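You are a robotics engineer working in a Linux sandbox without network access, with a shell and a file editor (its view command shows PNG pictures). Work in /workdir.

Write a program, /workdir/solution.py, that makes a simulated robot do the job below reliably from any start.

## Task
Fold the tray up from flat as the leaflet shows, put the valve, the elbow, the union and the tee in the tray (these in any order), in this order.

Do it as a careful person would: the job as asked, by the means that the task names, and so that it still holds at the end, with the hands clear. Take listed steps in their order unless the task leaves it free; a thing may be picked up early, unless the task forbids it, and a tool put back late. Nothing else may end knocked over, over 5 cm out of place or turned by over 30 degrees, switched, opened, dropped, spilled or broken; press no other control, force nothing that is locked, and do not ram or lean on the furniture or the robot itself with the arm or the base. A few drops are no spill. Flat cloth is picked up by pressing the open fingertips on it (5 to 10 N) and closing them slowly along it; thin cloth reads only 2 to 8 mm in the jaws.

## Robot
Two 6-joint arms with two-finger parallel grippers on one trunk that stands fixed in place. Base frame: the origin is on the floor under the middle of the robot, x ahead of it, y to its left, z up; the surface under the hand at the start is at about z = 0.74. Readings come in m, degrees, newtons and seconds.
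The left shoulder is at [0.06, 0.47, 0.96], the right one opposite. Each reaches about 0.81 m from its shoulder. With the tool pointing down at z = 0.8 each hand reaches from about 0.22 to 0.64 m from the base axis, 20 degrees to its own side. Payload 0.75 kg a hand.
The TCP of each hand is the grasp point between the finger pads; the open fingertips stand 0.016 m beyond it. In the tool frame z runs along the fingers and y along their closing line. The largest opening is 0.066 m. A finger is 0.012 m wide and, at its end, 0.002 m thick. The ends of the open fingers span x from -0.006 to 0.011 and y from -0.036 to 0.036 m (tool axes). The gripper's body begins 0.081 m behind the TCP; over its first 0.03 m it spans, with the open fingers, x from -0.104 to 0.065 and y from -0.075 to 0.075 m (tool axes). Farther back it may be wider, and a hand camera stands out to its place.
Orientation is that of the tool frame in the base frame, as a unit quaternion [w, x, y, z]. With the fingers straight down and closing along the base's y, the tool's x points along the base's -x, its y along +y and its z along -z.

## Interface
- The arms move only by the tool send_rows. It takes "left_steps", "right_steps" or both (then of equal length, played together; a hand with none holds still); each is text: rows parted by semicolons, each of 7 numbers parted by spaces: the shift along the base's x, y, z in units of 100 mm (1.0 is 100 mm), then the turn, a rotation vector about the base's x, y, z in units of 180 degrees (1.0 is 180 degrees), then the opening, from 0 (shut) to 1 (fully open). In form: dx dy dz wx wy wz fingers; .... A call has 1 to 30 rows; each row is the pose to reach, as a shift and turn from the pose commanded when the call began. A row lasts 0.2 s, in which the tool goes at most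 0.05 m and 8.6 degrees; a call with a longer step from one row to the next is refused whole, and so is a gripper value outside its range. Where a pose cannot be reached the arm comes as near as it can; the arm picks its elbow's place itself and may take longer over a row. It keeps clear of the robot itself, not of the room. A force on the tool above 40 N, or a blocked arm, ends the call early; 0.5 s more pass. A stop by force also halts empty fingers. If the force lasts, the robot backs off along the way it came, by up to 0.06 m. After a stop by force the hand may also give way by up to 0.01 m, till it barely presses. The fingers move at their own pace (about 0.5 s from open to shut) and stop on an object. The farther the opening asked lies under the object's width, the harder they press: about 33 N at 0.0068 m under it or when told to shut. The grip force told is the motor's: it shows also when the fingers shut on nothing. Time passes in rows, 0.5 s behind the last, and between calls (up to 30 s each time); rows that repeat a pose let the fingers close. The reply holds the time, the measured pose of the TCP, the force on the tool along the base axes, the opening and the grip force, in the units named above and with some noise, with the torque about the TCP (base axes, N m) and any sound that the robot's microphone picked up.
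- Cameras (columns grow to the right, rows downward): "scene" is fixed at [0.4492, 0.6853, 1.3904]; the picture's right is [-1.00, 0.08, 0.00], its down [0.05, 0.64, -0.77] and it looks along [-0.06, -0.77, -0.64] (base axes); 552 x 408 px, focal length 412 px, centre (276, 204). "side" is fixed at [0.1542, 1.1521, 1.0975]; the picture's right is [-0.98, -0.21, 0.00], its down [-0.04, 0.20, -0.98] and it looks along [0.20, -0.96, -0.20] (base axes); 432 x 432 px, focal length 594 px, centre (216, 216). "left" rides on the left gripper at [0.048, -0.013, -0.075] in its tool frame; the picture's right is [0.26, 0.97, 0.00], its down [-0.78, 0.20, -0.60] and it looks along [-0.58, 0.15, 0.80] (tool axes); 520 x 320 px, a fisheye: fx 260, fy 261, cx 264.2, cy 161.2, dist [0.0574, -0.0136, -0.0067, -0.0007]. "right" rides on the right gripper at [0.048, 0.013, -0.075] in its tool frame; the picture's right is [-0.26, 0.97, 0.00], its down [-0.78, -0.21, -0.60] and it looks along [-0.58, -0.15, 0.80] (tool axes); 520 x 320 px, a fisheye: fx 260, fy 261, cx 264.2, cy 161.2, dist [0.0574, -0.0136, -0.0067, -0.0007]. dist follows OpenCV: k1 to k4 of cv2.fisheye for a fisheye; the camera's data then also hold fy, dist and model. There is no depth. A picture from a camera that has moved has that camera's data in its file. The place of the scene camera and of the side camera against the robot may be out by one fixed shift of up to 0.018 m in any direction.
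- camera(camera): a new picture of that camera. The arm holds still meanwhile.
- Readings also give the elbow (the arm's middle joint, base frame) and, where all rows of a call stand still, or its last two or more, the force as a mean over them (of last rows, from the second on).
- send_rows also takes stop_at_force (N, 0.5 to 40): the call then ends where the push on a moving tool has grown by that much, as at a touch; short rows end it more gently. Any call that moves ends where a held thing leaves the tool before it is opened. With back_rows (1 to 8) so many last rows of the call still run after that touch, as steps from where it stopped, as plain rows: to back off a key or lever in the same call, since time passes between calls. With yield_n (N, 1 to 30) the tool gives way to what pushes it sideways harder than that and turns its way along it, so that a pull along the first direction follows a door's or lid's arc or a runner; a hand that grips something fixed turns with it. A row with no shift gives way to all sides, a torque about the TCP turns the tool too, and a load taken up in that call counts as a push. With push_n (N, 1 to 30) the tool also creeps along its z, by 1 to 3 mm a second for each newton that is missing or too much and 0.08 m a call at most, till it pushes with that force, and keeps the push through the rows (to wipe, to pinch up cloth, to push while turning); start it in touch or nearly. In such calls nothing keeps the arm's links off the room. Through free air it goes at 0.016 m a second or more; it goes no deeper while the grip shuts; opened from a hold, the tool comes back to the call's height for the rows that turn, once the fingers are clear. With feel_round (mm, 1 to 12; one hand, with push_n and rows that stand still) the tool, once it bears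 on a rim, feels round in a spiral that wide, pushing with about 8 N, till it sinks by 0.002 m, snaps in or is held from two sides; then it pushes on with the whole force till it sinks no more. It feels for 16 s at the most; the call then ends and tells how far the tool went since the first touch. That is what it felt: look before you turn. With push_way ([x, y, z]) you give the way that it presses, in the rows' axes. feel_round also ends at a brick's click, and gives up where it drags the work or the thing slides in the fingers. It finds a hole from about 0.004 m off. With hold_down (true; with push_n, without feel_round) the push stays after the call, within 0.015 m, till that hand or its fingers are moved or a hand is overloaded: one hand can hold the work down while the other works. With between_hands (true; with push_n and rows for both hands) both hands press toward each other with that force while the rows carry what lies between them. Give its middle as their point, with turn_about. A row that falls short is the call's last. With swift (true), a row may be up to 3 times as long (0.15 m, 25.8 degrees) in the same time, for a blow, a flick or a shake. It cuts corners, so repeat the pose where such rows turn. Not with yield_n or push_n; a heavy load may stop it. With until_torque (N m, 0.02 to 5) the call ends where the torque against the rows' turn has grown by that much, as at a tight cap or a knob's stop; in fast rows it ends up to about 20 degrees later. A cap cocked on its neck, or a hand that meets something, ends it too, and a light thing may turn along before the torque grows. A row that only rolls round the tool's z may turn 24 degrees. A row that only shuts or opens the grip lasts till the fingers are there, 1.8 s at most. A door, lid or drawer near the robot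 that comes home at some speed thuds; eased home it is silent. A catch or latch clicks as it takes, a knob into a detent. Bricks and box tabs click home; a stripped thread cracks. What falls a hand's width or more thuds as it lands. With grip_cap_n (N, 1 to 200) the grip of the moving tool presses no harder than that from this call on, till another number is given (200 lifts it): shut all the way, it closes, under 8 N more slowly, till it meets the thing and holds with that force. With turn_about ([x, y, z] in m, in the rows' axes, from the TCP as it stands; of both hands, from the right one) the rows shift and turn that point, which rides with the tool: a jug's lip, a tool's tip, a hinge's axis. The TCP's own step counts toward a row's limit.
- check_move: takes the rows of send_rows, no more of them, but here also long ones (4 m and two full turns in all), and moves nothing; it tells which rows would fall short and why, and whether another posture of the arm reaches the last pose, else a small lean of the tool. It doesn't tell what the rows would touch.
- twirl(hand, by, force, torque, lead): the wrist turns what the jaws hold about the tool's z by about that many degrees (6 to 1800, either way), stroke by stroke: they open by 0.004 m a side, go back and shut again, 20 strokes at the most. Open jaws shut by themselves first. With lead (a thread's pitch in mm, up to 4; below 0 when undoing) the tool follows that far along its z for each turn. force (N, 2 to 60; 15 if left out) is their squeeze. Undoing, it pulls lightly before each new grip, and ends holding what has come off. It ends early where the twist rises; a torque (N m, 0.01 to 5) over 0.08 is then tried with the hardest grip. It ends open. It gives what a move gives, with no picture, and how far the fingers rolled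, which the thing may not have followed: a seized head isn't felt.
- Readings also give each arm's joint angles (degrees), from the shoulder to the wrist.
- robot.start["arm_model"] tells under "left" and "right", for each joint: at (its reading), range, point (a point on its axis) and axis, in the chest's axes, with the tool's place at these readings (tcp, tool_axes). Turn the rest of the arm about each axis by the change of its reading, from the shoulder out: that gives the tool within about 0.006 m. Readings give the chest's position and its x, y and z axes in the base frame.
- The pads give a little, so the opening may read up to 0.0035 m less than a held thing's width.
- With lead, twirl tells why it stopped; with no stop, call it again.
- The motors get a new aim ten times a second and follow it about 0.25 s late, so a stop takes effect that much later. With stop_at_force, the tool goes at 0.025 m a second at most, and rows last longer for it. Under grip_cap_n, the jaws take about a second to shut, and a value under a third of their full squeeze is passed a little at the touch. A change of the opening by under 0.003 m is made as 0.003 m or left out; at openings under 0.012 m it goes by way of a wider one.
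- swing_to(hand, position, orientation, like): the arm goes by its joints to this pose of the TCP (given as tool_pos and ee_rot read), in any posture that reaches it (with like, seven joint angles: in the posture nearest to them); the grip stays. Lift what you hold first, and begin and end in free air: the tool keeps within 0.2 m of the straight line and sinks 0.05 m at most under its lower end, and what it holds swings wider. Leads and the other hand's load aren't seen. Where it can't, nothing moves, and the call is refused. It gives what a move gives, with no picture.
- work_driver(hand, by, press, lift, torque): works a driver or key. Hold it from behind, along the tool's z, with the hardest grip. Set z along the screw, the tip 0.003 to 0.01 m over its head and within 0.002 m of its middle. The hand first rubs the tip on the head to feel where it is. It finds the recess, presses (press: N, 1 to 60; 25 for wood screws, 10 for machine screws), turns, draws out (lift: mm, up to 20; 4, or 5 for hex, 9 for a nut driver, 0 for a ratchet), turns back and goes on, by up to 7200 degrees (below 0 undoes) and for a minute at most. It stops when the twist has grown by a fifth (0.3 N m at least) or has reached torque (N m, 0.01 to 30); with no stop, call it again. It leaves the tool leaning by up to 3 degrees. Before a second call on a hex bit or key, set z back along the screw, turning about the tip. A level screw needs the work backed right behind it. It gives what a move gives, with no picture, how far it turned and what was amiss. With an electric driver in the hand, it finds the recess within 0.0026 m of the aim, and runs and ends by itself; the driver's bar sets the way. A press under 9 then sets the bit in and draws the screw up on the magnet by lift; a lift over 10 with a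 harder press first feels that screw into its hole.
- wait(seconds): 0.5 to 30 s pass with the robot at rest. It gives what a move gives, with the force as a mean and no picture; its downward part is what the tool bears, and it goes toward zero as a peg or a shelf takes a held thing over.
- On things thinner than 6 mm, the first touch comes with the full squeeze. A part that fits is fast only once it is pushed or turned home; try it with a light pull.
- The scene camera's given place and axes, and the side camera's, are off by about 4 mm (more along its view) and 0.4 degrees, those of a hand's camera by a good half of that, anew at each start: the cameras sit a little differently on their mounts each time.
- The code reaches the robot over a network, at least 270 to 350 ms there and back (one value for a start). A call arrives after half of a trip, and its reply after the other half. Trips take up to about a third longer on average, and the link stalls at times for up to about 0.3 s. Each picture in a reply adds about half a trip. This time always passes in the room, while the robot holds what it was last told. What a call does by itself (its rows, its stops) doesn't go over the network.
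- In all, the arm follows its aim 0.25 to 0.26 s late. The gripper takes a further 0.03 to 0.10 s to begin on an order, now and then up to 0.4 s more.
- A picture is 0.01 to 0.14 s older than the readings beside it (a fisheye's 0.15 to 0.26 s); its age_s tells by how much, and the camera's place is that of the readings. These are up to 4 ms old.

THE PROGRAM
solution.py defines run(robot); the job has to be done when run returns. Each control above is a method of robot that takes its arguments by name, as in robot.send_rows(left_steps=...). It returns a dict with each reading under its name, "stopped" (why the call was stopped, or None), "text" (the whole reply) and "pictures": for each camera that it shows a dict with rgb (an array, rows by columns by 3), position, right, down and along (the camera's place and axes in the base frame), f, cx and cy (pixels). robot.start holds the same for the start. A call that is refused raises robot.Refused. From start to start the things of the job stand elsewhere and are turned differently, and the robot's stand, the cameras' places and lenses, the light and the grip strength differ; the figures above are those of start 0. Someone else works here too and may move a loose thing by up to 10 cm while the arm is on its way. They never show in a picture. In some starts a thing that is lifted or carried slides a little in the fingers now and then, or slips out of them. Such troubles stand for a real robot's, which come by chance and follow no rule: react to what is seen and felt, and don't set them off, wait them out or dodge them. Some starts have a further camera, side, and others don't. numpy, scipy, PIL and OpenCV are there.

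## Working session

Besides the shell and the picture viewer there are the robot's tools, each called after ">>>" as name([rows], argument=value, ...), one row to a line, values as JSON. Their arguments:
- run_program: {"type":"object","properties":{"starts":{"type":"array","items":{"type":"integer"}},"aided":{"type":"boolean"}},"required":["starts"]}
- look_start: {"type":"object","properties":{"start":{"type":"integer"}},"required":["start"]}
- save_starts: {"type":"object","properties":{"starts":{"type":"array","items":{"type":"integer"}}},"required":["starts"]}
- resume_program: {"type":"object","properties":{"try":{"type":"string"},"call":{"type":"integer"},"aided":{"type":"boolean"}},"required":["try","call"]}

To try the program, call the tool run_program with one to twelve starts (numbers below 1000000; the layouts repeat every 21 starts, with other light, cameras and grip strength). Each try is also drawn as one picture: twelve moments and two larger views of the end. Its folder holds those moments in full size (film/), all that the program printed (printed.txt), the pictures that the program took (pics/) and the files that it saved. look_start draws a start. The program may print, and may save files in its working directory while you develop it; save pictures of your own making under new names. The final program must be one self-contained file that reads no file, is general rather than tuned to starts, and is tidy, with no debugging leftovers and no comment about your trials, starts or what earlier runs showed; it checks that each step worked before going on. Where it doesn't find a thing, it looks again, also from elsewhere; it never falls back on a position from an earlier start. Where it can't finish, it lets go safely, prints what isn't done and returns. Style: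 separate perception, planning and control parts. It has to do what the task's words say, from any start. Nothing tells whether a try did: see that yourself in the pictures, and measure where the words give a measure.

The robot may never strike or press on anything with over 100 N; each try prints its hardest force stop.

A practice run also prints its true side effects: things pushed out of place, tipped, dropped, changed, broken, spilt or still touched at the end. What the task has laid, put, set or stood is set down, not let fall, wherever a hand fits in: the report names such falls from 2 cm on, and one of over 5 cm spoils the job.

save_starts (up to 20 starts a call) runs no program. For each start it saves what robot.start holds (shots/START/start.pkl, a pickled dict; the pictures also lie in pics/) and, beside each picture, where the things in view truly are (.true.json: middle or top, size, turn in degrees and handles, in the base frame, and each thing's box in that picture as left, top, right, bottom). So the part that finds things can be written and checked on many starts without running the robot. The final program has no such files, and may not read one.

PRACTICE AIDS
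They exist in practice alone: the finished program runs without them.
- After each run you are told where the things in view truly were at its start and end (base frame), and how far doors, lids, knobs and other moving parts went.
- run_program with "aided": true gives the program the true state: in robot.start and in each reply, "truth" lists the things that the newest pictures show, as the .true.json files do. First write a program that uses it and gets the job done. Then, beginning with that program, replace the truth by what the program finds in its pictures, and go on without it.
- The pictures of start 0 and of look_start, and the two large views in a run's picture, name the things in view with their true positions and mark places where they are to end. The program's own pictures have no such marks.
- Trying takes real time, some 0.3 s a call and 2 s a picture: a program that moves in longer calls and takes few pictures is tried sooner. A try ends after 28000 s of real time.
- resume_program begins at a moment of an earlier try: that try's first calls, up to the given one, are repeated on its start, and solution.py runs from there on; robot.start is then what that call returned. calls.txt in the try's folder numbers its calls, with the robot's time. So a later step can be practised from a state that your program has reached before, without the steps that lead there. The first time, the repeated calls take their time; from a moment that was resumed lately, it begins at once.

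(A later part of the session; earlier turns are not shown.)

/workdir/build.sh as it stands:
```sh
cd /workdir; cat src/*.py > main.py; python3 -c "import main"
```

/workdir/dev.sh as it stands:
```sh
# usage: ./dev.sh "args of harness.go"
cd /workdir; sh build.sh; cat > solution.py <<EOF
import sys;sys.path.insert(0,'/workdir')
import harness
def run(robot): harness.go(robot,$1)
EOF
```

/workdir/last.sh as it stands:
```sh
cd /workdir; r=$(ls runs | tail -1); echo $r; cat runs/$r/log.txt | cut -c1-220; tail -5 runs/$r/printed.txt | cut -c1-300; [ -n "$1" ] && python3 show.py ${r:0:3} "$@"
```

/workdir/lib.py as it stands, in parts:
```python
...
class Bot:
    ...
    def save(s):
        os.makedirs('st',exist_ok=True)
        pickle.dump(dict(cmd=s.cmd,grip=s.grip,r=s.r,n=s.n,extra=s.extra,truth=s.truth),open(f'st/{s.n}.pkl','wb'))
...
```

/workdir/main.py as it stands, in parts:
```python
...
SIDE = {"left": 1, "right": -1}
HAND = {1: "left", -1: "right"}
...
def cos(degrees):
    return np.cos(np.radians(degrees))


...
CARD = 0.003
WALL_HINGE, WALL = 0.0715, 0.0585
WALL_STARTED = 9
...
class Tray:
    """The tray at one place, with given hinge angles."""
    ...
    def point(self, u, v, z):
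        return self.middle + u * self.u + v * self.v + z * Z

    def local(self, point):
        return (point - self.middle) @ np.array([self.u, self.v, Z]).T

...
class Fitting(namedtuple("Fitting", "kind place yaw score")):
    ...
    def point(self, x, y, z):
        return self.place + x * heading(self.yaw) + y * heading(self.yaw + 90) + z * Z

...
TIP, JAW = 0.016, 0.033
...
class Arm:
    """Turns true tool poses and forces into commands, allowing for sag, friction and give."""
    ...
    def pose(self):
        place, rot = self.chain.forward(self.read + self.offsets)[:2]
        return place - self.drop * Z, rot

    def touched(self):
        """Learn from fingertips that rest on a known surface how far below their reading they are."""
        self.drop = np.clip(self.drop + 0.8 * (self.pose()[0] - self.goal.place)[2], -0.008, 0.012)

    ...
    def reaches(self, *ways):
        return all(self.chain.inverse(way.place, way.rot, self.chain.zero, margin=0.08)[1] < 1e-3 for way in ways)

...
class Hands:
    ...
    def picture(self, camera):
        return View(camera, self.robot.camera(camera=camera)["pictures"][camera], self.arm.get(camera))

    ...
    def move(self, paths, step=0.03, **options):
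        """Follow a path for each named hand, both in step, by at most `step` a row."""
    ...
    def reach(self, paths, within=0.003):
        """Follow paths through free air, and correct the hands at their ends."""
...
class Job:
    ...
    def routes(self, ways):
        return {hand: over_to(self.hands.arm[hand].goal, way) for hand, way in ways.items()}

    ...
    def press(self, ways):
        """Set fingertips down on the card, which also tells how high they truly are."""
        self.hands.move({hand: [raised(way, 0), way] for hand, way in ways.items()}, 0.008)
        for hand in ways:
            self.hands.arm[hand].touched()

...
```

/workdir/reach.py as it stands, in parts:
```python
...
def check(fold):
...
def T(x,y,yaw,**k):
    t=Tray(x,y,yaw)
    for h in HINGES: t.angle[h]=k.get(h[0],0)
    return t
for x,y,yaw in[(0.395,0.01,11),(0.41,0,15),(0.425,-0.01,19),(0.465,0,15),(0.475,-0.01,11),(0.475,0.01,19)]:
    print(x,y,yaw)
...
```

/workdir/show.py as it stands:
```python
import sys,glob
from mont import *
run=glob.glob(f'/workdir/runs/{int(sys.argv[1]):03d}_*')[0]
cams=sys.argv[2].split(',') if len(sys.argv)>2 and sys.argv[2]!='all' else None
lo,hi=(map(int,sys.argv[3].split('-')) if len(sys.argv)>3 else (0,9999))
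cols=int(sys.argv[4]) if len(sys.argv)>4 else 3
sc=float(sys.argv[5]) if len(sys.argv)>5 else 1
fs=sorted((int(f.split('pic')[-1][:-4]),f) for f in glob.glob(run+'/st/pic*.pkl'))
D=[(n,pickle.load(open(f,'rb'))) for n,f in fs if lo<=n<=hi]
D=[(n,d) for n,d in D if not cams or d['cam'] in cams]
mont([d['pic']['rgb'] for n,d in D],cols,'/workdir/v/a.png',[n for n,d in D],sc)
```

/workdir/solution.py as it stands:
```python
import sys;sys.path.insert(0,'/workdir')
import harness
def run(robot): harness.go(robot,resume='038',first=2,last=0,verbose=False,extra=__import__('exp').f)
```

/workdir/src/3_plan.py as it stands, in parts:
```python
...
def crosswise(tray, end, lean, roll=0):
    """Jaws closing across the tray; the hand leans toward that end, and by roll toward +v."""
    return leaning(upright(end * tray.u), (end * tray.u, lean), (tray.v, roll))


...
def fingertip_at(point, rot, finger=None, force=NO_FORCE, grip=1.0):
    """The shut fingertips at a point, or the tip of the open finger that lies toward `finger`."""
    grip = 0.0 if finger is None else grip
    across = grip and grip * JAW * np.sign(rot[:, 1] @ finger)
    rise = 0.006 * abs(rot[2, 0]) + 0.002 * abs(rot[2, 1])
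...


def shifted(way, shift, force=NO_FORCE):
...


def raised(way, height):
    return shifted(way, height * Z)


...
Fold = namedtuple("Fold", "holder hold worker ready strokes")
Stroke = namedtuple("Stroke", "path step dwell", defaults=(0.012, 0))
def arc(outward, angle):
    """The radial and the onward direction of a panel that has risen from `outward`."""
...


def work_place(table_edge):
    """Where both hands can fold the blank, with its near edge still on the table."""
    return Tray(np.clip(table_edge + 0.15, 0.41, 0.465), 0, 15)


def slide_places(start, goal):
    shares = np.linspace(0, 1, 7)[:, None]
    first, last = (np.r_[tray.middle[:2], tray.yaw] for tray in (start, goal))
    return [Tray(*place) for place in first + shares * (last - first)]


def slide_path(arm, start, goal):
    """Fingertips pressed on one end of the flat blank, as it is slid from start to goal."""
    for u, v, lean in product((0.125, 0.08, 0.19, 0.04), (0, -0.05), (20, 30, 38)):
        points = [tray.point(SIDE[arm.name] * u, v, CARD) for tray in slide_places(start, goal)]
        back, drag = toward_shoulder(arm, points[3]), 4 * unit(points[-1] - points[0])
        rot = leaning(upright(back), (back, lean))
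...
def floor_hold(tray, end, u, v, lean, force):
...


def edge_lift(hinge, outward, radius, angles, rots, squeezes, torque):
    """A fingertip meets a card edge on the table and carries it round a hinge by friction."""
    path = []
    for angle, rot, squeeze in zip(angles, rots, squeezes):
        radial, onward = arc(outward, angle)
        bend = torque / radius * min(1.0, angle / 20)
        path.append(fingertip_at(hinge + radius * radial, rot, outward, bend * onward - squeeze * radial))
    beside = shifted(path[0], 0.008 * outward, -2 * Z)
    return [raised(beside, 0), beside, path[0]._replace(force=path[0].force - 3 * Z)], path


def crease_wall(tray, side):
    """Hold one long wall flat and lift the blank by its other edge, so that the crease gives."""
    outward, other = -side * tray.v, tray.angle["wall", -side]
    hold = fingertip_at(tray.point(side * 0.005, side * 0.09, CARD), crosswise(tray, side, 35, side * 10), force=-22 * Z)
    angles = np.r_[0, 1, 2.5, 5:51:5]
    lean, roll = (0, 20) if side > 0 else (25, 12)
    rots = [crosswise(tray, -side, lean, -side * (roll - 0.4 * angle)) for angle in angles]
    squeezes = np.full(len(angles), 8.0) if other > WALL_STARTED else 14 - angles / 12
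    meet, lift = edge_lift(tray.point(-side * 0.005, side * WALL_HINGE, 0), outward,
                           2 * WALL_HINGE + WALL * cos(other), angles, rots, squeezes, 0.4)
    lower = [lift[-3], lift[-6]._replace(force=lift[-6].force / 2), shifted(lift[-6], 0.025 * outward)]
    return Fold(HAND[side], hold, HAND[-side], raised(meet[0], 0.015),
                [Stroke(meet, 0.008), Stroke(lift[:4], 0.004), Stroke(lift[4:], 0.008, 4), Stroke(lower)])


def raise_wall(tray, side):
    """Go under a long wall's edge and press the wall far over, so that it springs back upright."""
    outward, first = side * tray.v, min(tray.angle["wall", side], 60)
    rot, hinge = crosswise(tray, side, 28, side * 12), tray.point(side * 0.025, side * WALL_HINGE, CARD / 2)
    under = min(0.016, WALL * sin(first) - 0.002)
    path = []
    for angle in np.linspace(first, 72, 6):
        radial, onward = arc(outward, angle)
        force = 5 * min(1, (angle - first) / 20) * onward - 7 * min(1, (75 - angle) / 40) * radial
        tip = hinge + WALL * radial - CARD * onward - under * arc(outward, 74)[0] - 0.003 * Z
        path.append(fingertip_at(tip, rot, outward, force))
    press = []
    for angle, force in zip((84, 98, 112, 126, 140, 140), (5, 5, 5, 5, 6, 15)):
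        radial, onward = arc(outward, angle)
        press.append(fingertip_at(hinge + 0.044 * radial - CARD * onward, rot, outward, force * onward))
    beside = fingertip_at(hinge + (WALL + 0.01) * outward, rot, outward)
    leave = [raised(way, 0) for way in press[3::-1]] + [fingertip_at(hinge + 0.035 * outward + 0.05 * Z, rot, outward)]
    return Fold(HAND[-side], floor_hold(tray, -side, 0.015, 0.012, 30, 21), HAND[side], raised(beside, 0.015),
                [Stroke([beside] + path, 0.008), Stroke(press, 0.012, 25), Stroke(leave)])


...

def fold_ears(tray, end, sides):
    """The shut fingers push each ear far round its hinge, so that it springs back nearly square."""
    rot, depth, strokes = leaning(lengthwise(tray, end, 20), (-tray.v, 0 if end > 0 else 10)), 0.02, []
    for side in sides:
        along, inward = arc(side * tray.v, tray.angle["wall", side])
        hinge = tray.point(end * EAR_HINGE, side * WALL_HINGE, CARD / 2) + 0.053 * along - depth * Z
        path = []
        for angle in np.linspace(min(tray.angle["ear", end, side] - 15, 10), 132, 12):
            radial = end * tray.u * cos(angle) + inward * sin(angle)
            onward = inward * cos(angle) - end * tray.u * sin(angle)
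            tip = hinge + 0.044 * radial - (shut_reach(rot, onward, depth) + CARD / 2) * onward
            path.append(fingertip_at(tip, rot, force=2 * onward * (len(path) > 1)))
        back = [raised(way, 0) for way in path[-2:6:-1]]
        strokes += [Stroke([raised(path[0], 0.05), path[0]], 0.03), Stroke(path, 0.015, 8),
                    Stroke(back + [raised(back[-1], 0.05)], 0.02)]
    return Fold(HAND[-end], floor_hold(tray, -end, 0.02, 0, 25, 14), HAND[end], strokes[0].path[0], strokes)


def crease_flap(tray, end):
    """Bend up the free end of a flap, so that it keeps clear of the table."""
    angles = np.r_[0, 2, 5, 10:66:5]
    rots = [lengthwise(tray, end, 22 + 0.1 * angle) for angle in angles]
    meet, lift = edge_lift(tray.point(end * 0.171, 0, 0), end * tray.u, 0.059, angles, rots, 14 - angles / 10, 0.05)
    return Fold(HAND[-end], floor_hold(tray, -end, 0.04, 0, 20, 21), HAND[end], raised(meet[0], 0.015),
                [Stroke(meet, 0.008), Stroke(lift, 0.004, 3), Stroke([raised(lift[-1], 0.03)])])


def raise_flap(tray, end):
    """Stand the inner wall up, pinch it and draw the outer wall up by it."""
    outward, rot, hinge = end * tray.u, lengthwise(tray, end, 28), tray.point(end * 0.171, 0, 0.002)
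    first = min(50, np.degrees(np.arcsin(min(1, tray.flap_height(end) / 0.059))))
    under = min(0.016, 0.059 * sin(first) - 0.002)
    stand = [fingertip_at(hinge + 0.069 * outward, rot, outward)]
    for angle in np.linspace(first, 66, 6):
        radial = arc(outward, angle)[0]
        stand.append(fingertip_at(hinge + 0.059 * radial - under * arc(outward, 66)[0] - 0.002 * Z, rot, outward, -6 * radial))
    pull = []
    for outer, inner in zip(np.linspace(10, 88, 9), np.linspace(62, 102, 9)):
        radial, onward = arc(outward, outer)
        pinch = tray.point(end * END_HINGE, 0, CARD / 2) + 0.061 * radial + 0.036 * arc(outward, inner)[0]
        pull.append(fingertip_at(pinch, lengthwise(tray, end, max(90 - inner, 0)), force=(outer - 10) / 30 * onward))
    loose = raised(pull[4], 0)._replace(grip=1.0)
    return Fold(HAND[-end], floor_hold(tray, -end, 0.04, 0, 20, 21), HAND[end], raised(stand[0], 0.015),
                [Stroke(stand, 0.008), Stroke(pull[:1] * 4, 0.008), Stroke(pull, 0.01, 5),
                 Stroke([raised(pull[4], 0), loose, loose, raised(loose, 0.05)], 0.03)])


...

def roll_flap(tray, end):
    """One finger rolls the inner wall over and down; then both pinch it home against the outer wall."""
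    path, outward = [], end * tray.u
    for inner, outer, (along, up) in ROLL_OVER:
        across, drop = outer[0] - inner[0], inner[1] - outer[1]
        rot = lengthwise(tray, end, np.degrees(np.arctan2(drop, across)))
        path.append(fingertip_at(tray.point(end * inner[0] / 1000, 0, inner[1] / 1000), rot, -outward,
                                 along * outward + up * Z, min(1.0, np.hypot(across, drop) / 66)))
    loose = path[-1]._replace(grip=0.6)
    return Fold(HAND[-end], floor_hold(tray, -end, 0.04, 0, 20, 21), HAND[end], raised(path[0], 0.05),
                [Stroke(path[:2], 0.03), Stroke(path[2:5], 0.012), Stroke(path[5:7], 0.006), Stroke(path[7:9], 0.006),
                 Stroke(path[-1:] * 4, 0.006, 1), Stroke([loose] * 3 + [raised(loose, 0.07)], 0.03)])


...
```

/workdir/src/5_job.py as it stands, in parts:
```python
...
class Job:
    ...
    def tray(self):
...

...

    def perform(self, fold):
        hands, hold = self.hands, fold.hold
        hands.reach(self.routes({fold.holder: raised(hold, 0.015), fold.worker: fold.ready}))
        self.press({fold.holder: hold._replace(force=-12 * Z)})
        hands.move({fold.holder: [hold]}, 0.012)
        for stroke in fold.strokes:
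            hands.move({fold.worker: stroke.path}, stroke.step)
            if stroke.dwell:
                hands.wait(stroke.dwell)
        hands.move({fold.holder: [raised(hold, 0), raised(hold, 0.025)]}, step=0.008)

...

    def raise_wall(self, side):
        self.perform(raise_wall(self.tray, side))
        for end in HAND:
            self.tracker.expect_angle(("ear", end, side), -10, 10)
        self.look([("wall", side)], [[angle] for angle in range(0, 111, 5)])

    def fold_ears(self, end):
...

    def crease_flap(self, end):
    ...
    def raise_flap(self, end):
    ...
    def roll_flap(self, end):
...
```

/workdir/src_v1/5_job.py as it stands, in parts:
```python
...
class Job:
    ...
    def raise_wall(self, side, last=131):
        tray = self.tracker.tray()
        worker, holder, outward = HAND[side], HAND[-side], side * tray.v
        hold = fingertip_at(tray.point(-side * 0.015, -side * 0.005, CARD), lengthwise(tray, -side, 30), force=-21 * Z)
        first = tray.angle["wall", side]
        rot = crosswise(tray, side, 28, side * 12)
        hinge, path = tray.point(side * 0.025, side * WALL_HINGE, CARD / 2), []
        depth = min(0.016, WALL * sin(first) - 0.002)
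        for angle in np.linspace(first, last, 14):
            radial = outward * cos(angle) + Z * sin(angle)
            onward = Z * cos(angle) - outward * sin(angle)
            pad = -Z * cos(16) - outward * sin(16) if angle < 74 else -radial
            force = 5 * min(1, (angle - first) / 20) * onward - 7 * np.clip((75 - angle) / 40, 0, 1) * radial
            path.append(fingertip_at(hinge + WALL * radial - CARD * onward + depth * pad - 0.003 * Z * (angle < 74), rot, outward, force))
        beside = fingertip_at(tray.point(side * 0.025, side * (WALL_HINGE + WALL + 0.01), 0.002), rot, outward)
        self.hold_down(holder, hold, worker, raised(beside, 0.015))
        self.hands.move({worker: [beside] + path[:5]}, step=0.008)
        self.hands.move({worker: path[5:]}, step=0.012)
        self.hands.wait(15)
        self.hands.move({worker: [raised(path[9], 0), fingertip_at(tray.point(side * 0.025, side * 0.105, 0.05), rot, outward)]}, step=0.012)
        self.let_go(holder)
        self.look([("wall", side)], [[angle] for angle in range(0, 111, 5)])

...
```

>>> resume_program(try="038_start0", call=20, aided=true)

```text
start 0: the program ran to its end; ended at 75 s after 20 calls; force stops 0; side effects: van tray front is still touched; picture: runs/041_start0/film.png
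truly, at the start (base frame, m): tray middle [0.347, -0.01, 0.741], turned 78.0 degrees; valve middle [0.398, 0.339, 0.763], turned 95.0 degrees; tray inside top [0.344, -0.009, 0.743], turned 78.0 degrees; elbow middle [0.296, -0.331, 0.752], turned -92.0 degrees; union middle [0.54, 0.269, 0.761], turned 174.0 degrees; tee middle [0.375, -0.342, 0.752], turned 66.0 degrees; tray right outer wall middle [0.375, 0.125, 0.741], turned to 0.0 degrees (shut 90.0, open 0.0); tray right wall top middle [0.382, 0.156, 0.741], turned to 0.0 degrees (shut 90.0, open 0.0); tray right back ear middle [0.278, 0.144, 0.741], turned to 0.0 degrees (shut 90.0, open 0.0); tray right inner wall middle [0.388, 0.188, 0.741], turned to 0.0 degrees (shut 90.0, open 0.0); tray back wall middle [0.249, 0.01, 0.741], turned to -0.0 degrees (shut 90.0, open 0.0); tray right front ear middle [0.472, 0.104, 0.741], turned to 0.0 degrees (shut 90.0, open 0.0); tray front wall middle [0.446, -0.03, 0.741], turned to 0.0 degrees (shut 90.0, open 0.0); tray left outer wall middle [0.32, -0.145, 0.741], turned to 0.0 degrees (shut 90.0, open 0.0); tray left wall top middle [0.313, -0.176, 0.741], turned to 0.0 degrees (shut 90.0, open 0.0); tray left inner wall middle [0.307, -0.208, 0.741], turned to 0.0 degrees (shut 90.0, open 0.0)
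truly, at the end (base frame, m): tray middle [0.411, 0.003, 0.755], turned 104.0 degrees; valve middle [0.398, 0.339, 0.763], turned 95.0 degrees; tray inside top [0.407, 0.002, 0.757], turned 104.0 degrees; elbow middle [0.296, -0.331, 0.752], turned -92.0 degrees; union middle [0.54, 0.269, 0.761], turned 174.0 degrees; tee middle [0.375, -0.342, 0.752], turned 66.0 degrees; tray front wall middle [0.507, 0.026, 0.741], turned to 10.7 degrees (shut 90.0, open 0.0); tray right front ear middle [0.473, 0.159, 0.741], turned to 0.0 degrees (shut 90.0, open 0.0); tray back wall middle [0.315, -0.021, 0.774], turned to 0.8 degrees (shut 90.0, open 0.0); tray left front ear middle [0.539, -0.107, 0.742], turned to 0.0 degrees (shut 90.0, open 0.0); tray right outer wall middle [0.378, 0.136, 0.756], turned to 2.2 degrees (shut 90.0, open 0.0); tray left outer wall middle [0.444, -0.131, 0.756], turned to 2.1 degrees (shut 90.0, open 0.0); tray right wall top middle [0.37, 0.168, 0.757], turned to 0.1 degrees (shut 90.0, open 0.0); tray left back ear middle [0.349, -0.154, 0.774], turned to 0.0 degrees (shut 90.0, open 0.0); tray right back ear middle [0.283, 0.112, 0.774], turned to 0.0 degrees (shut 90.0, open 0.0); tray left wall top middle [0.452, -0.162, 0.757], turned to 0.1 degrees (shut 90.0, open 0.0)
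truly, parts that move: tray right outer wall turns from 90 (shut) to 0 (open) degrees: 0 at the start, 0 to 3.4 on the way, 2.2 at the end; tray right wall top turns from 90 (shut) to 0 (open) degrees: 0 at the start, 0 to 0.1 on the way, 0.1 at the end; tray right back ear turns from 90 (shut) to 0 (open) degrees: 0 at the start, 0 to 0 on the way, 0 at the end; tray right inner wall turns from 90 (shut) to 0 (open) degrees: 0 at the start, 0 to 0 on the way, 0 at the end; tray back wall turns from 90 (shut) to 0 (open) degrees: -0 at the start, -0 to 6.3 on the way, 0.8 at the end; tray right front ear turns from 90 (shut) to 0 (open) degrees: 0 at the start, 0 to 0 on the way, 0 at the end; tray front wall turns from 90 (shut) to 0 (open) degrees: 0 at the start, 0 to 39.3 on the way, 10.7 at the end; tray left outer wall turns from 90 (shut) to 0 (open) degrees: 0 at the start, 0 to 3.2 on the way, 2.1 at the end
```

```bash
cd /workdir; ./last.sh | cut -c1-120
```

```text
041_start0
== step 2 at call 20 t=42.1
meet W -0.0 0.0 tip rad -2.4 onw 0.5 F rad 11.2 onw 9.6
5 W 4.8 1.2 tip rad -2.3 onw 0.6 F rad 9.4 onw -3.2
10 W 9.1 3.2 tip rad -2.0 onw 0.7 F rad 9.7 onw -3.6
15 W 13.4 5.3 tip rad -1.7 onw 1.0 F rad 9.5 onw -4.1
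20 W 18.1 6.2 tip rad -1.4 onw 1.6 F rad 9.5 onw -5.4
25 W 23.2 6.3 tip rad -1.1 onw 1.9 F rad 12.7 onw -4.3
30 W 27.9 6.3 tip rad -0.6 onw 2.0 F rad 12.8 onw -4.8
35 W 32.7 6.3 tip rad -0.6 onw 2.0 F rad 9.1 onw -4.5
40 W 37.5 6.3 tip rad -0.2 onw 2.3 F rad 11.0 onw -4.3
10 W 38.3 6.3 tip rad -0.1 onw 2.3 F rad 8.8 onw -4.3
9 W 38.4 6.3 tip rad -0.1 onw 2.3 F rad 6.7 onw -3.2
8 W 38.9 6.3 tip rad -0.1 onw 2.4 F rad 4.5 onw -0.2
7 W 39.0 6.3 tip rad -0.0 onw 2.4 F rad 4.7 onw -2.1
6 W 39.1 6.3 tip rad 0.0 onw 2.3 F rad 3.0 onw -1.0
5 W 39.2 6.3 tip rad 0.0 onw 2.3 F rad 1.7 onw -1.6
4 W 39.3 6.3 tip rad 0.2 onw 2.5 F rad 0.3 onw 0.8
3 W 10.7 0.8 tip rad -27.9 onw 104.4 F rad 1.1 onw -0.7
```

```bash
cd /workdir
python3 - <<'EOF'
s=open('src/3_plan.py').read()
a=s.index("def work_place");b=s.index("def slide_places")
s=s[:a]+'''def work_place(table_edge):
    """Where both hands can fold the blank, with its near edge clearly on or clearly off the table."""
    return Tray(np.clip(table_edge + (0.15 if table_edge < 0.28 else 0.11), 0.405, 0.435), 0, 15)


def within_reach(arms, plan, *which):
    """The first variant of a fold that the arms can do; `ease` moves the hands toward their shoulders."""
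    for ease in (0, 0.5, 1):
        fold = plan(*which, ease)
        ways = [way for stroke in fold.strokes for way in stroke.path[::2] + stroke.path[-1:]]
        if arms[fold.holder].reaches(fold.hold) and arms[fold.worker].reaches(*ways):
            break
    return fold


'''+s[b:]
a=s.index("def edge_lift");b=s.index("def raise_wall")
s=s[:a]+'''def edge_lift(hinge, outward, radius, angles, rots, squeezes, torque):
    """A fingertip meets a card edge on the table and carries it round a hinge by friction."""
    path = []
    for angle, rot, squeeze in zip(angles, rots, squeezes):
        radial, onward = arc(outward, angle)
        bend = torque / radius * min(1.0, angle / 20)
        path.append(fingertip_at(hinge + radius * radial, rot, outward, bend * onward - squeeze * radial))
    beside = shifted(path[0], 0.008 * outward, -4 * Z)
    return [raised(beside, 0), beside, path[0]._replace(force=path[0].force - 7 * Z)], path


def crease_wall(tray, side, ease):
    """Hold one long wall flat and lift the blank by its other edge, so that the crease gives."""
    outward, other, u = -side * tray.v, tray.angle["wall", -side], 0.06 * ease
    hold = fingertip_at(tray.point(u + side * 0.005, side * 0.09, CARD), crosswise(tray, side, 35, side * 10), force=-22 * Z)
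    angles = np.arange(0, 51, 5)
    lean, roll, unroll = (0, 17, 0.25) if side > 0 else (25, 12, 0.4)
    rots = [crosswise(tray, -side, lean, -side * (roll - unroll * angle)) for angle in angles]
    squeezes = np.full(len(angles), 8.0 if other > WALL_STARTED else 10.5)
    meet, lift = edge_lift(tray.point(u - side * 0.005, side * WALL_HINGE, 0), outward,
                           2 * WALL_HINGE + WALL * cos(other), angles, rots, squeezes, 0.4)
    lower = [lift[-3], lift[-6]._replace(force=lift[-6].force / 2), shifted(lift[-6], 0.025 * outward)]
    return Fold(HAND[side], hold, HAND[-side], raised(meet[0], 0.015),
                [Stroke(meet, 0.008), Stroke(lift, 0.008, 4), Stroke(lower)])


'''+s[b:]
s=s.replace("def raise_wall(tray, side):","def raise_wall(tray, side, ease):")
s=s.replace("""    rot, hinge = crosswise(tray, side, 28, side * 12), tray.point(side * 0.025, side * WALL_HINGE, CARD / 2)
""","""    rot = crosswise(tray, side, 28, side * 12)
    hinge = tray.point(side * (0.025 + 0.03 * ease), side * WALL_HINGE, CARD / 2)
""")
s=s.replace("def fold_ears(tray, end, sides):","def fold_ears(tray, end, sides, ease):")
s=s.replace("(-tray.v, 0 if end > 0 else 10))","(-tray.v, 20 * ease))")
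s=s.replace("def crease_flap(tray, end):","def crease_flap(tray, end, ease):").replace("def raise_flap(tray, end):","def raise_flap(tray, end, ease):").replace("def roll_flap(tray, end):","def roll_flap(tray, end, ease):")
s=s.replace("floor_hold(tray, -end, 0.04, 0, 20, 21)","floor_hold(tray, -end, 0.04, 0, 20 + 10 * ease, 21)")
open('src/3_plan.py','w').write(s)
s=open('src/5_job.py').read()
s=s.replace("""    def perform(self, fold):
        hands, hold = self.hands, fold.hold
""","""    def perform(self, plan, *which):
        fold = within_reach(self.hands.arm, plan, self.tray, *which)
        hands, hold = self.hands, fold.hold
""")
import re
s=re.sub(r"self\.perform\((\w+)\(self\.tray, (.*)\)\)",r"self.perform(\1, \2)",s)
open('src/5_job.py','w').write(s)
s=open('reach.py').read()
a=s.index("for x,y,yaw in")
s=s[:a]+'''arms={h:Arm(h,st) for h in SIDE}
for x,y,yaw in[(0.395,0.01,11),(0.41,0,15),(0.425,-0.01,19),(0.445,0,15),(0.445,-0.01,11),(0.445,0.01,19)]:
    print(x,y,yaw)
    W=lambda *a:within_reach(arms,*a)
    for name,f in[('cw',lambda s:W(crease_wall,T(x,y,yaw,wall=0),s)),('rw',lambda s:W(raise_wall,T(x,y,yaw,wall=15),s)),('ear',lambda s:W(fold_ears,T(x,y,yaw,wall=87,ear=-15),s,(1,-1))),('cf',lambda s:W(crease_flap,T(x,y,yaw),s)),('rf',lambda s:W(raise_flap,T(x,y,yaw,inner=25),s)),('roll',lambda s:W(roll_flap,T(x,y,yaw),s))]:
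        print('  %-4s'%name,check(f(1)),'|',check(f(-1)))
'''
open('reach.py','w').write(s)
EOF
grep -n "self.perform" src/5_job.py; sh dev.sh "resume='038',first=2,last=10"; python3 reach.py | tail -28
```

```text
88:        self.perform(crease_wall, side)
92:        self.perform(raise_wall, side)
98:        self.perform(fold_ears, end, (1, -1))
104:        self.perform(crease_flap, end)
108:        self.perform(raise_flap, end)
112:        self.perform(roll_flap, end)
0.425 -0.01 19
  cw   l   10 j1@1  r   25 j1@15 | r   29 j1@1  l    4 j1@3 
  rw   r   15 j1@1  l   11 j1@2  | l   20 j1@1  r   27 j1@14
  ear  r   14 j1@1  l   30 j1@3  | l   21 j1@1  r   11 j1@3 
  cf   r   14 j1@1  l   44 j1@4  | l   21 j1@1  r   24 j1@4 
  rf   r   14 j1@1  l   33 j1@21 | l   21 j1@1  r   25 j1@2 
  roll r   14 j1@1  l   25 j1@10 | l   21 j1@1  r   19 j1@10
0.445 0 15
  cw   l    4 j1@1  r   18 j1@15 | r   24 j1@1  l    4 j1@3 
  rw   r   13 j1@1  l    8 j1@2  | l   18 j1@1  r   25 j1@14
  ear  r   11 j1@1  l   25 j1@3  | l   19 j1@1  r    8 j1@3 
  cf   r   11 j1@1  l   41 j1@4  | l   20 j1@1  r   24 j1@4 
  rf   r   11 j1@1  l   31 j1@21 | l   20 j1@1  r   23 j1@21
  roll r   11 j1@1  l   24 j1@10 | l   20 j1@1  r   16 j1@10
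0.445 -0.01 11
  cw   l    5 j1@1  r    9 j1@15 | r   23 j1@1  l    5 j1@3 
  rw   r   15 j1@1  l    5 j1@2  | l   16 j1@1  r   27 j1@14
  ear  r   14 j1@1  l   21 j1@3  | l   17 j1@1  r    8 j1@3 
  cf   r   14 j1@1  l   39 j1@4  | l   18 j1@1  r   27 j1@4 
  rf   r   14 j1@1  l   29 j1@21 | l   18 j1@1  r   26 j1@21
  roll r   14 j1@1  l   21 j1@10 | l   18 j1@1  r   19 j1@10
0.445 0.01 19
  cw   l    9 j1@1  r   15 j1@15 | r   23 j1@1  l   10 j1@3 
  rw   r   10 j1@1  l   10 j1@2  | l   20 j1@1  r   22 j1@14
  ear  r    8 j1@1  l   29 j1@3  | l   21 j1@1  r   -4 j1@4 
  cf   r    8 j1@1  l   44 j1@4  | l   21 j1@1  r   20 j1@4 
  rf   r    8 j1@1  l   33 j1@21 | l   21 j1@1  r   19 j1@21
  roll r    8 j1@1  l   25 j1@10 | l   21 j1@1  r   12 j1@10
```

>>> resume_program(try="038_start0", call=20, aided=true)

```text
start 0: the program ran to its end; ended at 375 s after 103 calls; force stops 1, the hardest at 43 N; side effects: van tray is still touched; van tray right inner is still touched; picture: runs/042_start0/film.png
truly, at the start (base frame, m): tray middle [0.347, -0.01, 0.741], turned 78.0 degrees; valve middle [0.398, 0.339, 0.763], turned 95.0 degrees; tray inside top [0.344, -0.009, 0.743], turned 78.0 degrees; elbow middle [0.296, -0.331, 0.752], turned -92.0 degrees; union middle [0.54, 0.269, 0.761], turned 174.0 degrees; tee middle [0.375, -0.342, 0.752], turned 66.0 degrees; tray right outer wall middle [0.375, 0.125, 0.741], turned to 0.0 degrees (shut 90.0, open 0.0); tray right wall top middle [0.382, 0.156, 0.741], turned to 0.0 degrees (shut 90.0, open 0.0); tray right back ear middle [0.278, 0.144, 0.741], turned to 0.0 degrees (shut 90.0, open 0.0); tray right inner wall middle [0.388, 0.188, 0.741], turned to 0.0 degrees (shut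 90.0, open 0.0); tray back wall middle [0.249, 0.01, 0.741], turned to -0.0 degrees (shut 90.0, open 0.0); tray right front ear middle [0.472, 0.104, 0.741], turned to 0.0 degrees (shut 90.0, open 0.0); tray front wall middle [0.446, -0.03, 0.741], turned to 0.0 degrees (shut 90.0, open 0.0); tray left outer wall middle [0.32, -0.145, 0.741], turned to 0.0 degrees (shut 90.0, open 0.0); tray left wall top middle [0.313, -0.176, 0.741], turned to 0.0 degrees (shut 90.0, open 0.0); tray left inner wall middle [0.307, -0.208, 0.741], turned to 0.0 degrees (shut 90.0, open 0.0)
truly, at the end (base frame, m): tray middle [0.413, -0.018, 0.746], turned 93.0 degrees; valve middle [0.398, 0.339, 0.763], turned 95.0 degrees; tray inside top [0.409, -0.018, 0.747], turned 93.0 degrees; elbow middle [0.296, -0.331, 0.752], turned -92.0 degrees; union middle [0.54, 0.269, 0.761], turned 174.0 degrees; tee middle [0.375, -0.342, 0.752], turned 66.0 degrees; tray right inner wall middle [0.405, 0.163, 0.784], turned to 41.7 degrees (shut 90.0, open 0.0); tray right wall top middle [0.405, 0.151, 0.755], turned to 25.5 degrees (shut 90.0, open 0.0); tray right outer wall middle [0.407, 0.119, 0.752], turned to 1.9 degrees (shut 90.0, open 0.0); tray back wall middle [0.34, -0.023, 0.775], turned to 86.0 degrees (shut 90.0, open 0.0); tray right back ear middle [0.334, 0.114, 0.778], turned to 0.6 degrees (shut 90.0, open 0.0); tray front wall middle [0.493, -0.015, 0.774], turned to 74.1 degrees (shut 90.0, open 0.0); tray left outer wall middle [0.42, -0.155, 0.741], turned to 2.1 degrees (shut 90.0, open 0.0); tray right front ear middle [0.483, 0.121, 0.778], turned to 5.6 degrees (shut 90.0, open 0.0); tray left back ear middle [0.345, -0.16, 0.768], turned to -2.7 degrees (shut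 90.0, open 0.0); tray left front ear middle [0.497, -0.152, 0.768], turned to 4.1 degrees (shut 90.0, open 0.0)
truly, parts that move: tray right outer wall turns from 90 (shut) to 0 (open) degrees: 0 at the start, -6.4 to 3.7 on the way, 1.9 at the end; tray right wall top turns from 90 (shut) to 0 (open) degrees: 0 at the start, 0 to 37.4 on the way, 25.5 at the end; tray right back ear turns from 90 (shut) to 0 (open) degrees: 0 at the start, -22.2 to 16.1 on the way, 0.6 at the end; tray right inner wall turns from 90 (shut) to 0 (open) degrees: 0 at the start, 0 to 41.8 on the way, 41.7 at the end; tray back wall turns from 90 (shut) to 0 (open) degrees: -0 at the start, -0 to 144.2 on the way, 86 at the end; tray right front ear turns from 90 (shut) to 0 (open) degrees: 0 at the start, -68.3 to 20.3 on the way, 5.6 at the end; tray front wall turns from 90 (shut) to 0 (open) degrees: 0 at the start, 0 to 158 on the way, 74.1 at the end; tray left outer wall turns from 90 (shut) to 0 (open) degrees: 0 at the start, -2 to 4.2 on the way, 2.1 at the end
```

```bash
cd /workdir; ./last.sh | cut -c1-150 | awk '/== step 10/{p=1} p||/FIT|true|==|!!|lost|Error|Trouble/'
```

```text
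== step 2 at call 20 t=42.1
[33] FIT True 256 255 (412 2 13.6) W 18 -0 E 0 0 0 0 L 0 0 0 R 0 0 0 
      true (411 2 14.0) W 19? 1? E 0 -0 0 -0 L 1 0 -0 R 1 0 -0
== step 3 at call 33 t=74.8
[47] FIT True 256 255 (411 2 13.1) W 19 18 E 0 0 0 -0 L 0 0 0 R 0 0 0 
      true (410 3 13.0) W 24? 20? E -0 0 -0 0 L 0 0 -0 R 0 0 -0
== step 4 at call 47 t=109.8
[61] FIT True 293 291 (411 4 13.9) W 94 18 E -34 0 -34 -0 L 0 0 0 R 0 -0 0 
      true (409 4 14.0) W 93? 20? E -34 0 -34 0 L 0 0 -0 R 0 0 -0
== step 5 at call 61 t=165.7
[74] FIT True 313 332 (411 4 14.0) W 94 86 E -34 -10 -34 -10 L 0 0 0 R 0 -0 -0 
      true (409 5 14.0) W 93? 86? E -34 -10 -34 -10 L 0 0 -0 R 0 0 -0
== step 6 at call 74 t=220.7
[90] FIT True 254 316 (426 -8 9.2) W 91 86 E 82 82 -34 -10 L 0 0 0 R 0 0 0 
      true (423 -7 9.0) W 89? 86? E 4 2 -34 -10 L -0 1 0 R 1 0 -0
== step 7 at call 90 t=272.8
[105] FIT True 184 231 (413 -17 2.9) W 92 87 E 82 83 82 82 L 0 0 0 R 0 0 0 
      true (411 -16 3.0) W 92? 86? E 3 0 4 -3 L 0 0 0 R 0 0 0
== step 8 at call 105 t=324.0
[117] FIT True 199 249 (414 -18 2.9) W 90 86 E 81 83 82 82 L -1 12 12 R 0 0 0 
      true (412 -17 3.0) W 88? 86? E 4 0 4 -3 L 0 15 8 R 0 0 0
== step 9 at call 117 t=356.7
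   !! 123 stops so far: 1, the hardest at 43 N
   !! 123 stopped in row 6 (right hand): the force on the tool passed its limit at 43 N (the readings are from after the stop); the commanded pose is 
    raise Trouble(f"a move ended early: {reply['stopped'] or 'out of reach'}")
main.Trouble: a move ended early: stopped in row 6 (right hand): the force on the tool passed its limit at 43 N (the readings are from after the stop)
```

```bash
cd /workdir; ./last.sh | cut -c1-150 | awk '/== step 4/{p=1} /== step 8/{p=0} p' | sed 's/ L .*//' ; ls runs/042_start0/film
```

```text
== step 4 at call 47 t=109.8
[48] r e=[ 0  1 -2]/0.4 d6 l e=[0 0 4]/0.2 d5 (410 3 13.3) W 24 20 E -0 0? -0 0
[49] l e=[-2  2  2]/0.4 d5 (410 3 13.3) W 24 20 E -0 0 -0 0
[50] r e=[-1  1 -2]/0.4 d6 l e=[ 1 -1 -3]/0.4 d5 (410 3 13.3) W 24 20 E -0 0? -0 0
[51] r e=[-1  1  0]/0.4 d6 l e=[ 2 -1 -3]/0.6 d5 (410 3 13.3) W 24 20 E -0 0? -0 0
[52] r e=[-2 -2 -2]/0.6 d6 F=[-3  0 17] (410 3 13.3) W 24 20 E -0 0? -0 0
[53] r e=[-2 -2  0]/0.4 d4 F=[-2 -1 26] (410 3 13.3) W 24 20 E -0 0? -0 0
[54] l e=[ 2 -5 -7]/1.1 d5 F=[-6  9 -6] (410 3 13.3) W 77 20 E -0 0? -0 0
[55] l e=[ 6  3 -6]/0.9 d5 F=[-1 13 10] (409 4 13.9) W 141 20 E -11 0 -11 0
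[57] l e=[2 0 2]/0.3 d5 (408 4 13.9) W 93 20 E -34 0? -34 0
[58] r e=[ 0 -3 -1]/0.4 d4 (409 4 13.9) W 93 20 E -34 0 -34 0
[59] l e=[3 0 2]/0.4 d5 r e=[1 0 3]/0.6 d4 (409 4 14.0) W 93? 20? E -34 0 -34 0
[61] FIT True 293 291 (411 4 13.9) W 94 18 E -34 0 -34 -0
      true (409 4 14.0) W 93? 20? E -34 0 -34 0
== step 5 at call 61 t=165.7
[62] l e=[ 3 -2  0]/0.2 d5 r e=[-1 -2  0]/0.4 d4 (409 4 13.9) W 93 20 E -34 0 -34 0
[63] l e=[-1 -1  1]/0.2 d5 (409 4 13.9) W 93 20 E -34 0 -34 0
[64] r e=[2 1 2]/0.5 d4 (409 4 13.9) W 93 20 E -34 0 -34 0
[65] l e=[ 1 -2 -3]/0.5 d5 F=[-5  2 14] (409 4 13.9) W 93 20 E -34 0 -34 0
[66] l e=[ 2 -2 -1]/0.3 d3 F=[-3  0 24] (408 5 13.9) W 93 20 E -34 0 -34 0
[67] r e=[-2  2  1]/0.3 d4 F=[-3 -7 -4] (408 5 13.9) W 93 74 E -34 0 -34 0
[68] r e=[-1 -2 -2]/0.5 d4 F=[ 1 -8 10] (408 5 13.9) W 93 141 E -34 -11 -34 -11
[70] r e=[0 2 3]/0.5 d4 (409 5 13.9) W 93 86 E -34 -10 -34 -10
[71] l e=[-1 -2 -2]/0.4 d3 (409 5 13.9) W 93 86 E -34 -10 -34 -10
[72] l e=[1 1 1]/0.6 d3 r e=[1 0 3]/0.7 d4 (409 5 14.0) W 93? 86? E -34 -10 -34 -10
[74] FIT True 313 332 (411 4 14.0) W 94 86 E -34 -10 -34 -10
      true (409 5 14.0) W 93? 86? E -34 -10 -34 -10
== step 6 at call 74 t=220.7
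[75] r e=[2 1 6]/0.6 d4 l e=[0 0 0]/0.2 d3 (409 5 13.9) W 93 86 E -34 -10? -34 -10
[76] r e=[ 0  0 -1]/0.4 d4 (409 5 13.9) W 93 86 E -34 -10? -34 -10
[77] r e=[1 0 0]/0.3 d4 F=[ 2  5 16] (409 5 13.9) W 93 86 E -34 -10? -34 -10
[78] r e=[1 0 0]/0.4 d4 F=[ 1  1 18] (409 5 13.9) W 93 86 E -34 -10? -34 -10
[79] l e=[0 1 2]/0.1 d3 (409 5 13.9) W 93 86 E -34 -10? -34 -10
[80] l e=[23 40  5]/4.0 d3 F=[13  5  3] (407 4 15.0 t1) W 110 86 E 20 -10? -34 -10
[82] l e=[1 2 1]/0.3 d3 (405 4 15.7) W 89 86 E 4 -10 -34 -10
[83] l e=[-1 -2 -1]/0.5 d3 (405 4 15.7) W 89 86 E 4? -10 -34 -10
[84] l e=[ 9 -7 -3]/2.4 d3 F=[23 -8 15] (425 -9 9.2 t1) W 89 110 E 4 16 -34 -10
[86] l e=[-1  1  1]/0.2 d3 (426 -9 9.2) W 89 86 E 4? 2 -34 -10
[87] r e=[ 2 -1 -2]/0.4 d4 (423 -7 9.2) W 89 86 E 4 2 -34 -10
[88] l e=[0 3 4]/0.6 d3 r e=[ 0  0 -1]/0.4 d4 (423 -7 9.0) W 89? 86? E 4 2 -34 -10
[90] FIT True 254 316 (426 -8 9.2) W 91 86 E 82 82 -34 -10
      true (423 -7 9.0) W 89? 86? E 4 2 -34 -10
== step 7 at call 90 t=272.8
[91] l e=[ 0 -1  0]/0.3 d3 r e=[0 1 1]/0.3 d4 (423 -7 9.2) W 89 86 E 4 2 -34 -10?
[92] l e=[ 1 -1  0]/0.4 d3 F=[ 3 -1 18] (424 -8 9.2) W 89 86 E 4 2 -34 -10?
[93] l e=[ 1 -1  0]/0.4 d2 F=[ 3  0 21] (424 -8 9.2) W 89 86 E 4 2 -34 -10?
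[94] r e=[1 1 1]/0.2 d4 (424 -8 9.2) W 89 86 E 4 2 -34 -10?
[95] r e=[-43  32   8]/4.6 d4 F=[-13   1   6] (420 -10 7.5) W 99 86 E 4 2 20 -10?
[97] r e=[-4  2 -1]/0.6 d4 (410 -16 2.9) W 92 86 E 4 2 4 -10?
[98] r e=[-3 15 20]/3.7 d4 F=[-8 -1 25] (410 -16 2.9) W 92 101 E 4 2 4 -5
[99] r e=[ 5 -5 -1]/0.8 d4 F=[-1 -2  1] (410 -16 2.9) W 92 86 E 3 0 4 -3
[101] r e=[-1  0  0]/0.4 d4 (410 -16 2.9) W 92 86 E 3 0 4 -3
[102] l e=[-2 -2  0]/0.5 d2 (411 -16 2.9) W 92 86 E 3 0 4 -3
[103] l e=[1 0 2]/0.4 d2 r e=[ 0 -1  0]/0.4 d4 (411 -16 3.0) W 92? 86? E 3 0 4 -3
[105] FIT True 184 231 (413 -17 2.9) W 92 87 E 82 83 82 82
      true (411 -16 3.0) W 92? 86? E 3 0 4 -3
00_42s.png
01_59s.png
02_72s.png
03_94s.png
04_106s.png
05_130s.png
06_166s.png
07_222s.png
08_251s.png
09_297s.png
10_332s.png
11_375s.png
```

```bash
cd /workdir; cat > exp.py <<'EOF'
from main import *
def f(job,P):
    H=job.hands
    fold=within_reach(H.arm,fold_ears,job.tray,1,(-1,));hold=fold.hold;W=fold.worker
    H.reach(job.routes({fold.holder: raised(hold, 0.015), fold.worker: fold.ready}))
    job.press({fold.holder: hold._replace(force=-12 * Z)});H.move({fold.holder:[hold]},0.012)
    s=fold.strokes
    H.move({W:s[0].path},s[0].step)
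    for i,w in enumerate(s[1].path[1:8]):
        H.move({W:[w]},s[1].step);p,R=H.arm[W].pose();print('   tip',np.round(job.tray.local(p+TIP*R[:,2])*1e3))
        if i in(2,6): H.picture('scene');H.picture('left')
EOF
sh dev.sh "resume='042',first=6,last=0,extra=__import__('exp').f"; grep -n "def ear_arc" -A16 src_v1/3_plan.py
```

```text
83:def ear_arc(tray, end, side, angles, radius=0.044, depth=0.018):
84-    """The shut fingers push an ear round its hinge."""
85-    wall, rot, path = tray.angle["wall", side], lengthwise(tray, end, 20), []
86-    along = side * tray.v * cos(wall) + Z * sin(wall)
87-    inward = Z * cos(wall) - side * tray.v * sin(wall)
88-    hinge = tray.point(end * EAR_HINGE, side * WALL_HINGE, CARD / 2) + 0.053 * along
89-    for angle in angles:
90-        radial = end * tray.u * cos(angle) + inward * sin(angle)
91-        onward = inward * cos(angle) - end * tray.u * sin(angle)
92-        tip = hinge + radius * radial - depth * Z - (shut_reach(rot, onward, depth) + CARD / 2) * onward
93-        path.append(fingertip_at(tip, rot, force=2 * onward * (angle > angles[0] + 20)))
94-    return path
95-
96-
97-def flap_pull(tray, end):
98-    """The fingers pinch the standing inner wall and draw the outer wall up by it."""
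99-    path, outward = [], end * tray.u
```

>>> resume_program(try="042_start0", call=74, aided=true)

```text
start 0: the program ran to its end; ended at 242 s after 16 calls; force stops 0; side effects: van tray is still touched; van tray right back ear is still touched; picture: runs/043_start0/film.png
truly, at the start (base frame, m): tray middle [0.347, -0.01, 0.741], turned 78.0 degrees; valve middle [0.398, 0.339, 0.763], turned 95.0 degrees; tray inside top [0.344, -0.009, 0.743], turned 78.0 degrees; elbow middle [0.296, -0.331, 0.752], turned -92.0 degrees; union middle [0.54, 0.269, 0.761], turned 174.0 degrees; tee middle [0.375, -0.342, 0.752], turned 66.0 degrees; tray right outer wall middle [0.375, 0.125, 0.741], turned to 0.0 degrees (shut 90.0, open 0.0); tray right wall top middle [0.382, 0.156, 0.741], turned to 0.0 degrees (shut 90.0, open 0.0); tray right back ear middle [0.278, 0.144, 0.741], turned to 0.0 degrees (shut 90.0, open 0.0); tray right inner wall middle [0.388, 0.188, 0.741], turned to 0.0 degrees (shut 90.0, open 0.0); tray back wall middle [0.249, 0.01, 0.741], turned to -0.0 degrees (shut 90.0, open 0.0); tray right front ear middle [0.472, 0.104, 0.741], turned to 0.0 degrees (shut 90.0, open 0.0); tray front wall middle [0.446, -0.03, 0.741], turned to 0.0 degrees (shut 90.0, open 0.0); tray left outer wall middle [0.32, -0.145, 0.741], turned to 0.0 degrees (shut 90.0, open 0.0); tray left wall top middle [0.313, -0.176, 0.741], turned to 0.0 degrees (shut 90.0, open 0.0); tray left inner wall middle [0.307, -0.208, 0.741], turned to 0.0 degrees (shut 90.0, open 0.0)
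truly, at the end (base frame, m): tray middle [0.414, 0.002, 0.743], turned 102.0 degrees; valve middle [0.398, 0.339, 0.763], turned 95.0 degrees; tray inside top [0.41, 0.002, 0.745], turned 102.0 degrees; elbow middle [0.296, -0.331, 0.752], turned -92.0 degrees; union middle [0.54, 0.269, 0.761], turned 174.0 degrees; tee middle [0.375, -0.342, 0.752], turned 66.0 degrees; tray right back ear middle [0.334, 0.124, 0.769], turned to 18.0 degrees (shut 90.0, open 0.0); tray back wall middle [0.353, -0.011, 0.771], turned to 108.4 degrees (shut 90.0, open 0.0); tray front wall middle [0.482, 0.016, 0.773], turned to 93.0 degrees (shut 90.0, open 0.0); tray right outer wall middle [0.385, 0.137, 0.743], turned to -4.8 degrees (shut 90.0, open 0.0); tray right wall top middle [0.379, 0.168, 0.741], turned to 3.8 degrees (shut 90.0, open 0.0); tray right inner wall middle [0.372, 0.2, 0.741], turned to -0.0 degrees (shut 90.0, open 0.0); tray left outer wall middle [0.442, -0.132, 0.741], turned to 1.0 degrees (shut 90.0, open 0.0); tray left back ear middle [0.376, -0.146, 0.769], turned to -9.7 degrees (shut 90.0, open 0.0); tray left front ear middle [0.527, -0.109, 0.77], turned to -34.0 degrees (shut 90.0, open 0.0); tray left wall top middle [0.449, -0.164, 0.742], turned to 0.1 degrees (shut 90.0, open 0.0)
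truly, parts that move: tray right outer wall turns from 90 (shut) to 0 (open) degrees: 0 at the start, -4.8 to 3.7 on the way, -4.8 at the end; tray right wall top turns from 90 (shut) to 0 (open) degrees: 0 at the start, 0 to 3.8 on the way, 3.8 at the end; tray right back ear turns from 90 (shut) to 0 (open) degrees: 0 at the start, -22.2 to 18.1 on the way, 18 at the end; tray right inner wall turns from 90 (shut) to 0 (open) degrees: 0 at the start, 0 to 0 on the way, -0 at the end; tray back wall turns from 90 (shut) to 0 (open) degrees: -0 at the start, -0 to 144.2 on the way, 108.4 at the end; tray right front ear turns from 90 (shut) to 0 (open) degrees: 0 at the start, -68.3 to 0.1 on the way, -34 at the end; tray front wall turns from 90 (shut) to 0 (open) degrees: 0 at the start, 0 to 158 on the way, 93 at the end; tray left outer wall turns from 90 (shut) to 0 (open) degrees: 0 at the start, 0 to 4.2 on the way, 1 at the end
```

```bash
cd /workdir; ./last.sh | cut -c1-130; ls runs/043*/pics
```

```text
043_start0
== step 6 at call 74 t=221.5
[75] r e=[1 1 5]/0.3 d4 l e=[-1  0 -1]/0.4 d3 (409 5 13.9) W 93 86 E -34? -10 -34 -10 L 0 0 -0 R 0 0 -0?
[76] r e=[1 2 2]/0.7 d4 (409 5 13.9) W 93 86 E -34? -10 -34 -10 L 0 0 -0 R 0 0 -0?
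[77] r e=[0 0 0]/0.4 d4 F=[ 0  0 16] (409 5 13.9) W 93 86 E -34? -10 -34 -10 L 0 0 -0 R 0 0 -0?
[78] r e=[-1  0  0]/0.3 d4 F=[ 0  1 17] (409 5 13.9) W 93 86 E -34? -10 -34 -10 L 0 0 -0 R 0 0 -0?
[79] l e=[0 0 0]/0.5 d3 (409 5 13.9) W 93 86 E -34? -10 -34 -10 L 0 0 -0 R 0 0 -0?
[80] l e=[-1  1  2]/0.1 d3 (409 5 13.9) W 93 86 E -34? -10 -34 -10 L 0 0 -0 R 0 0 -0?
   tip [ 143. -103.   35.]
[81] l e=[0 4 3]/0.4 d3 F=[ 0 -1 -1] (409 5 13.9) W 93 86 E -34? -2 -34 -10 L 0 0 -0 R 0 0 -0?
   tip [150. -85.  37.]
[82] l e=[-3  4  3]/0.4 d3 F=[ 1 -1  3] (409 5 13.9) W 93 90 E -34? 9 -34 -10 L 0 0 -0 R 0 0 -0?
   tip [149. -72.  38.]
[85] l e=[-2  1  1]/0.3 d3 F=[ 2 -2  1] (409 5 13.9) W 93 95 E -34? 16 -34 -10 L 0 0 -0 R 0 0 -0?
   tip [148. -63.  37.]
[86] l e=[ 2 -1  0]/0.7 d3 F=[ 9 -6  8] (409 4 13.9 t1) W 93 104 E -34 18 -34 -10 L -3 3 -0 R 1 0? -0?
   tip [147. -53.  37.]
[87] l e=[ 2 -4 -1]/1.0 d3 F=[ 9 -5  3] (413 2 12.1 t1) W 93 106 E -34 18 -34 -10 L -4 3 -0 R 1 0? -0?
   tip [138. -46.  37.]
[88] l e=[ -3 -16  -1]/1.7 d3 F=[ 5 -8  2] (413 2 12.1 t1) W 93 108 E -34? 18 -34 -10 L -5 4 -0 R 1 0 -0?
   tip [121. -50.  37.]
100_right.json
100_right.png
111_scene.json
111_scene.png
112_left.json
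112_left.png
117_scene.json
117_scene.png
118_left.json
118_left.png
```

```bash
cd /workdir; python3 -c "
from PIL import Image
d='runs/043_start0/pics/'
a=[Image.open(d+n).convert('RGB') for n in('111_scene.png','117_scene.png','112_left.png','118_left.png')]
W=Image.new('RGB',(1040,720))
for i in(0,1): W.paste(a[i].crop((170,130,430,330)).resize((520,400),Image.LANCZOS),(520*i,0));W.paste(a[2+i],(520*i,400))
W.save('v/a.png')"
```

```text
(no output)
```

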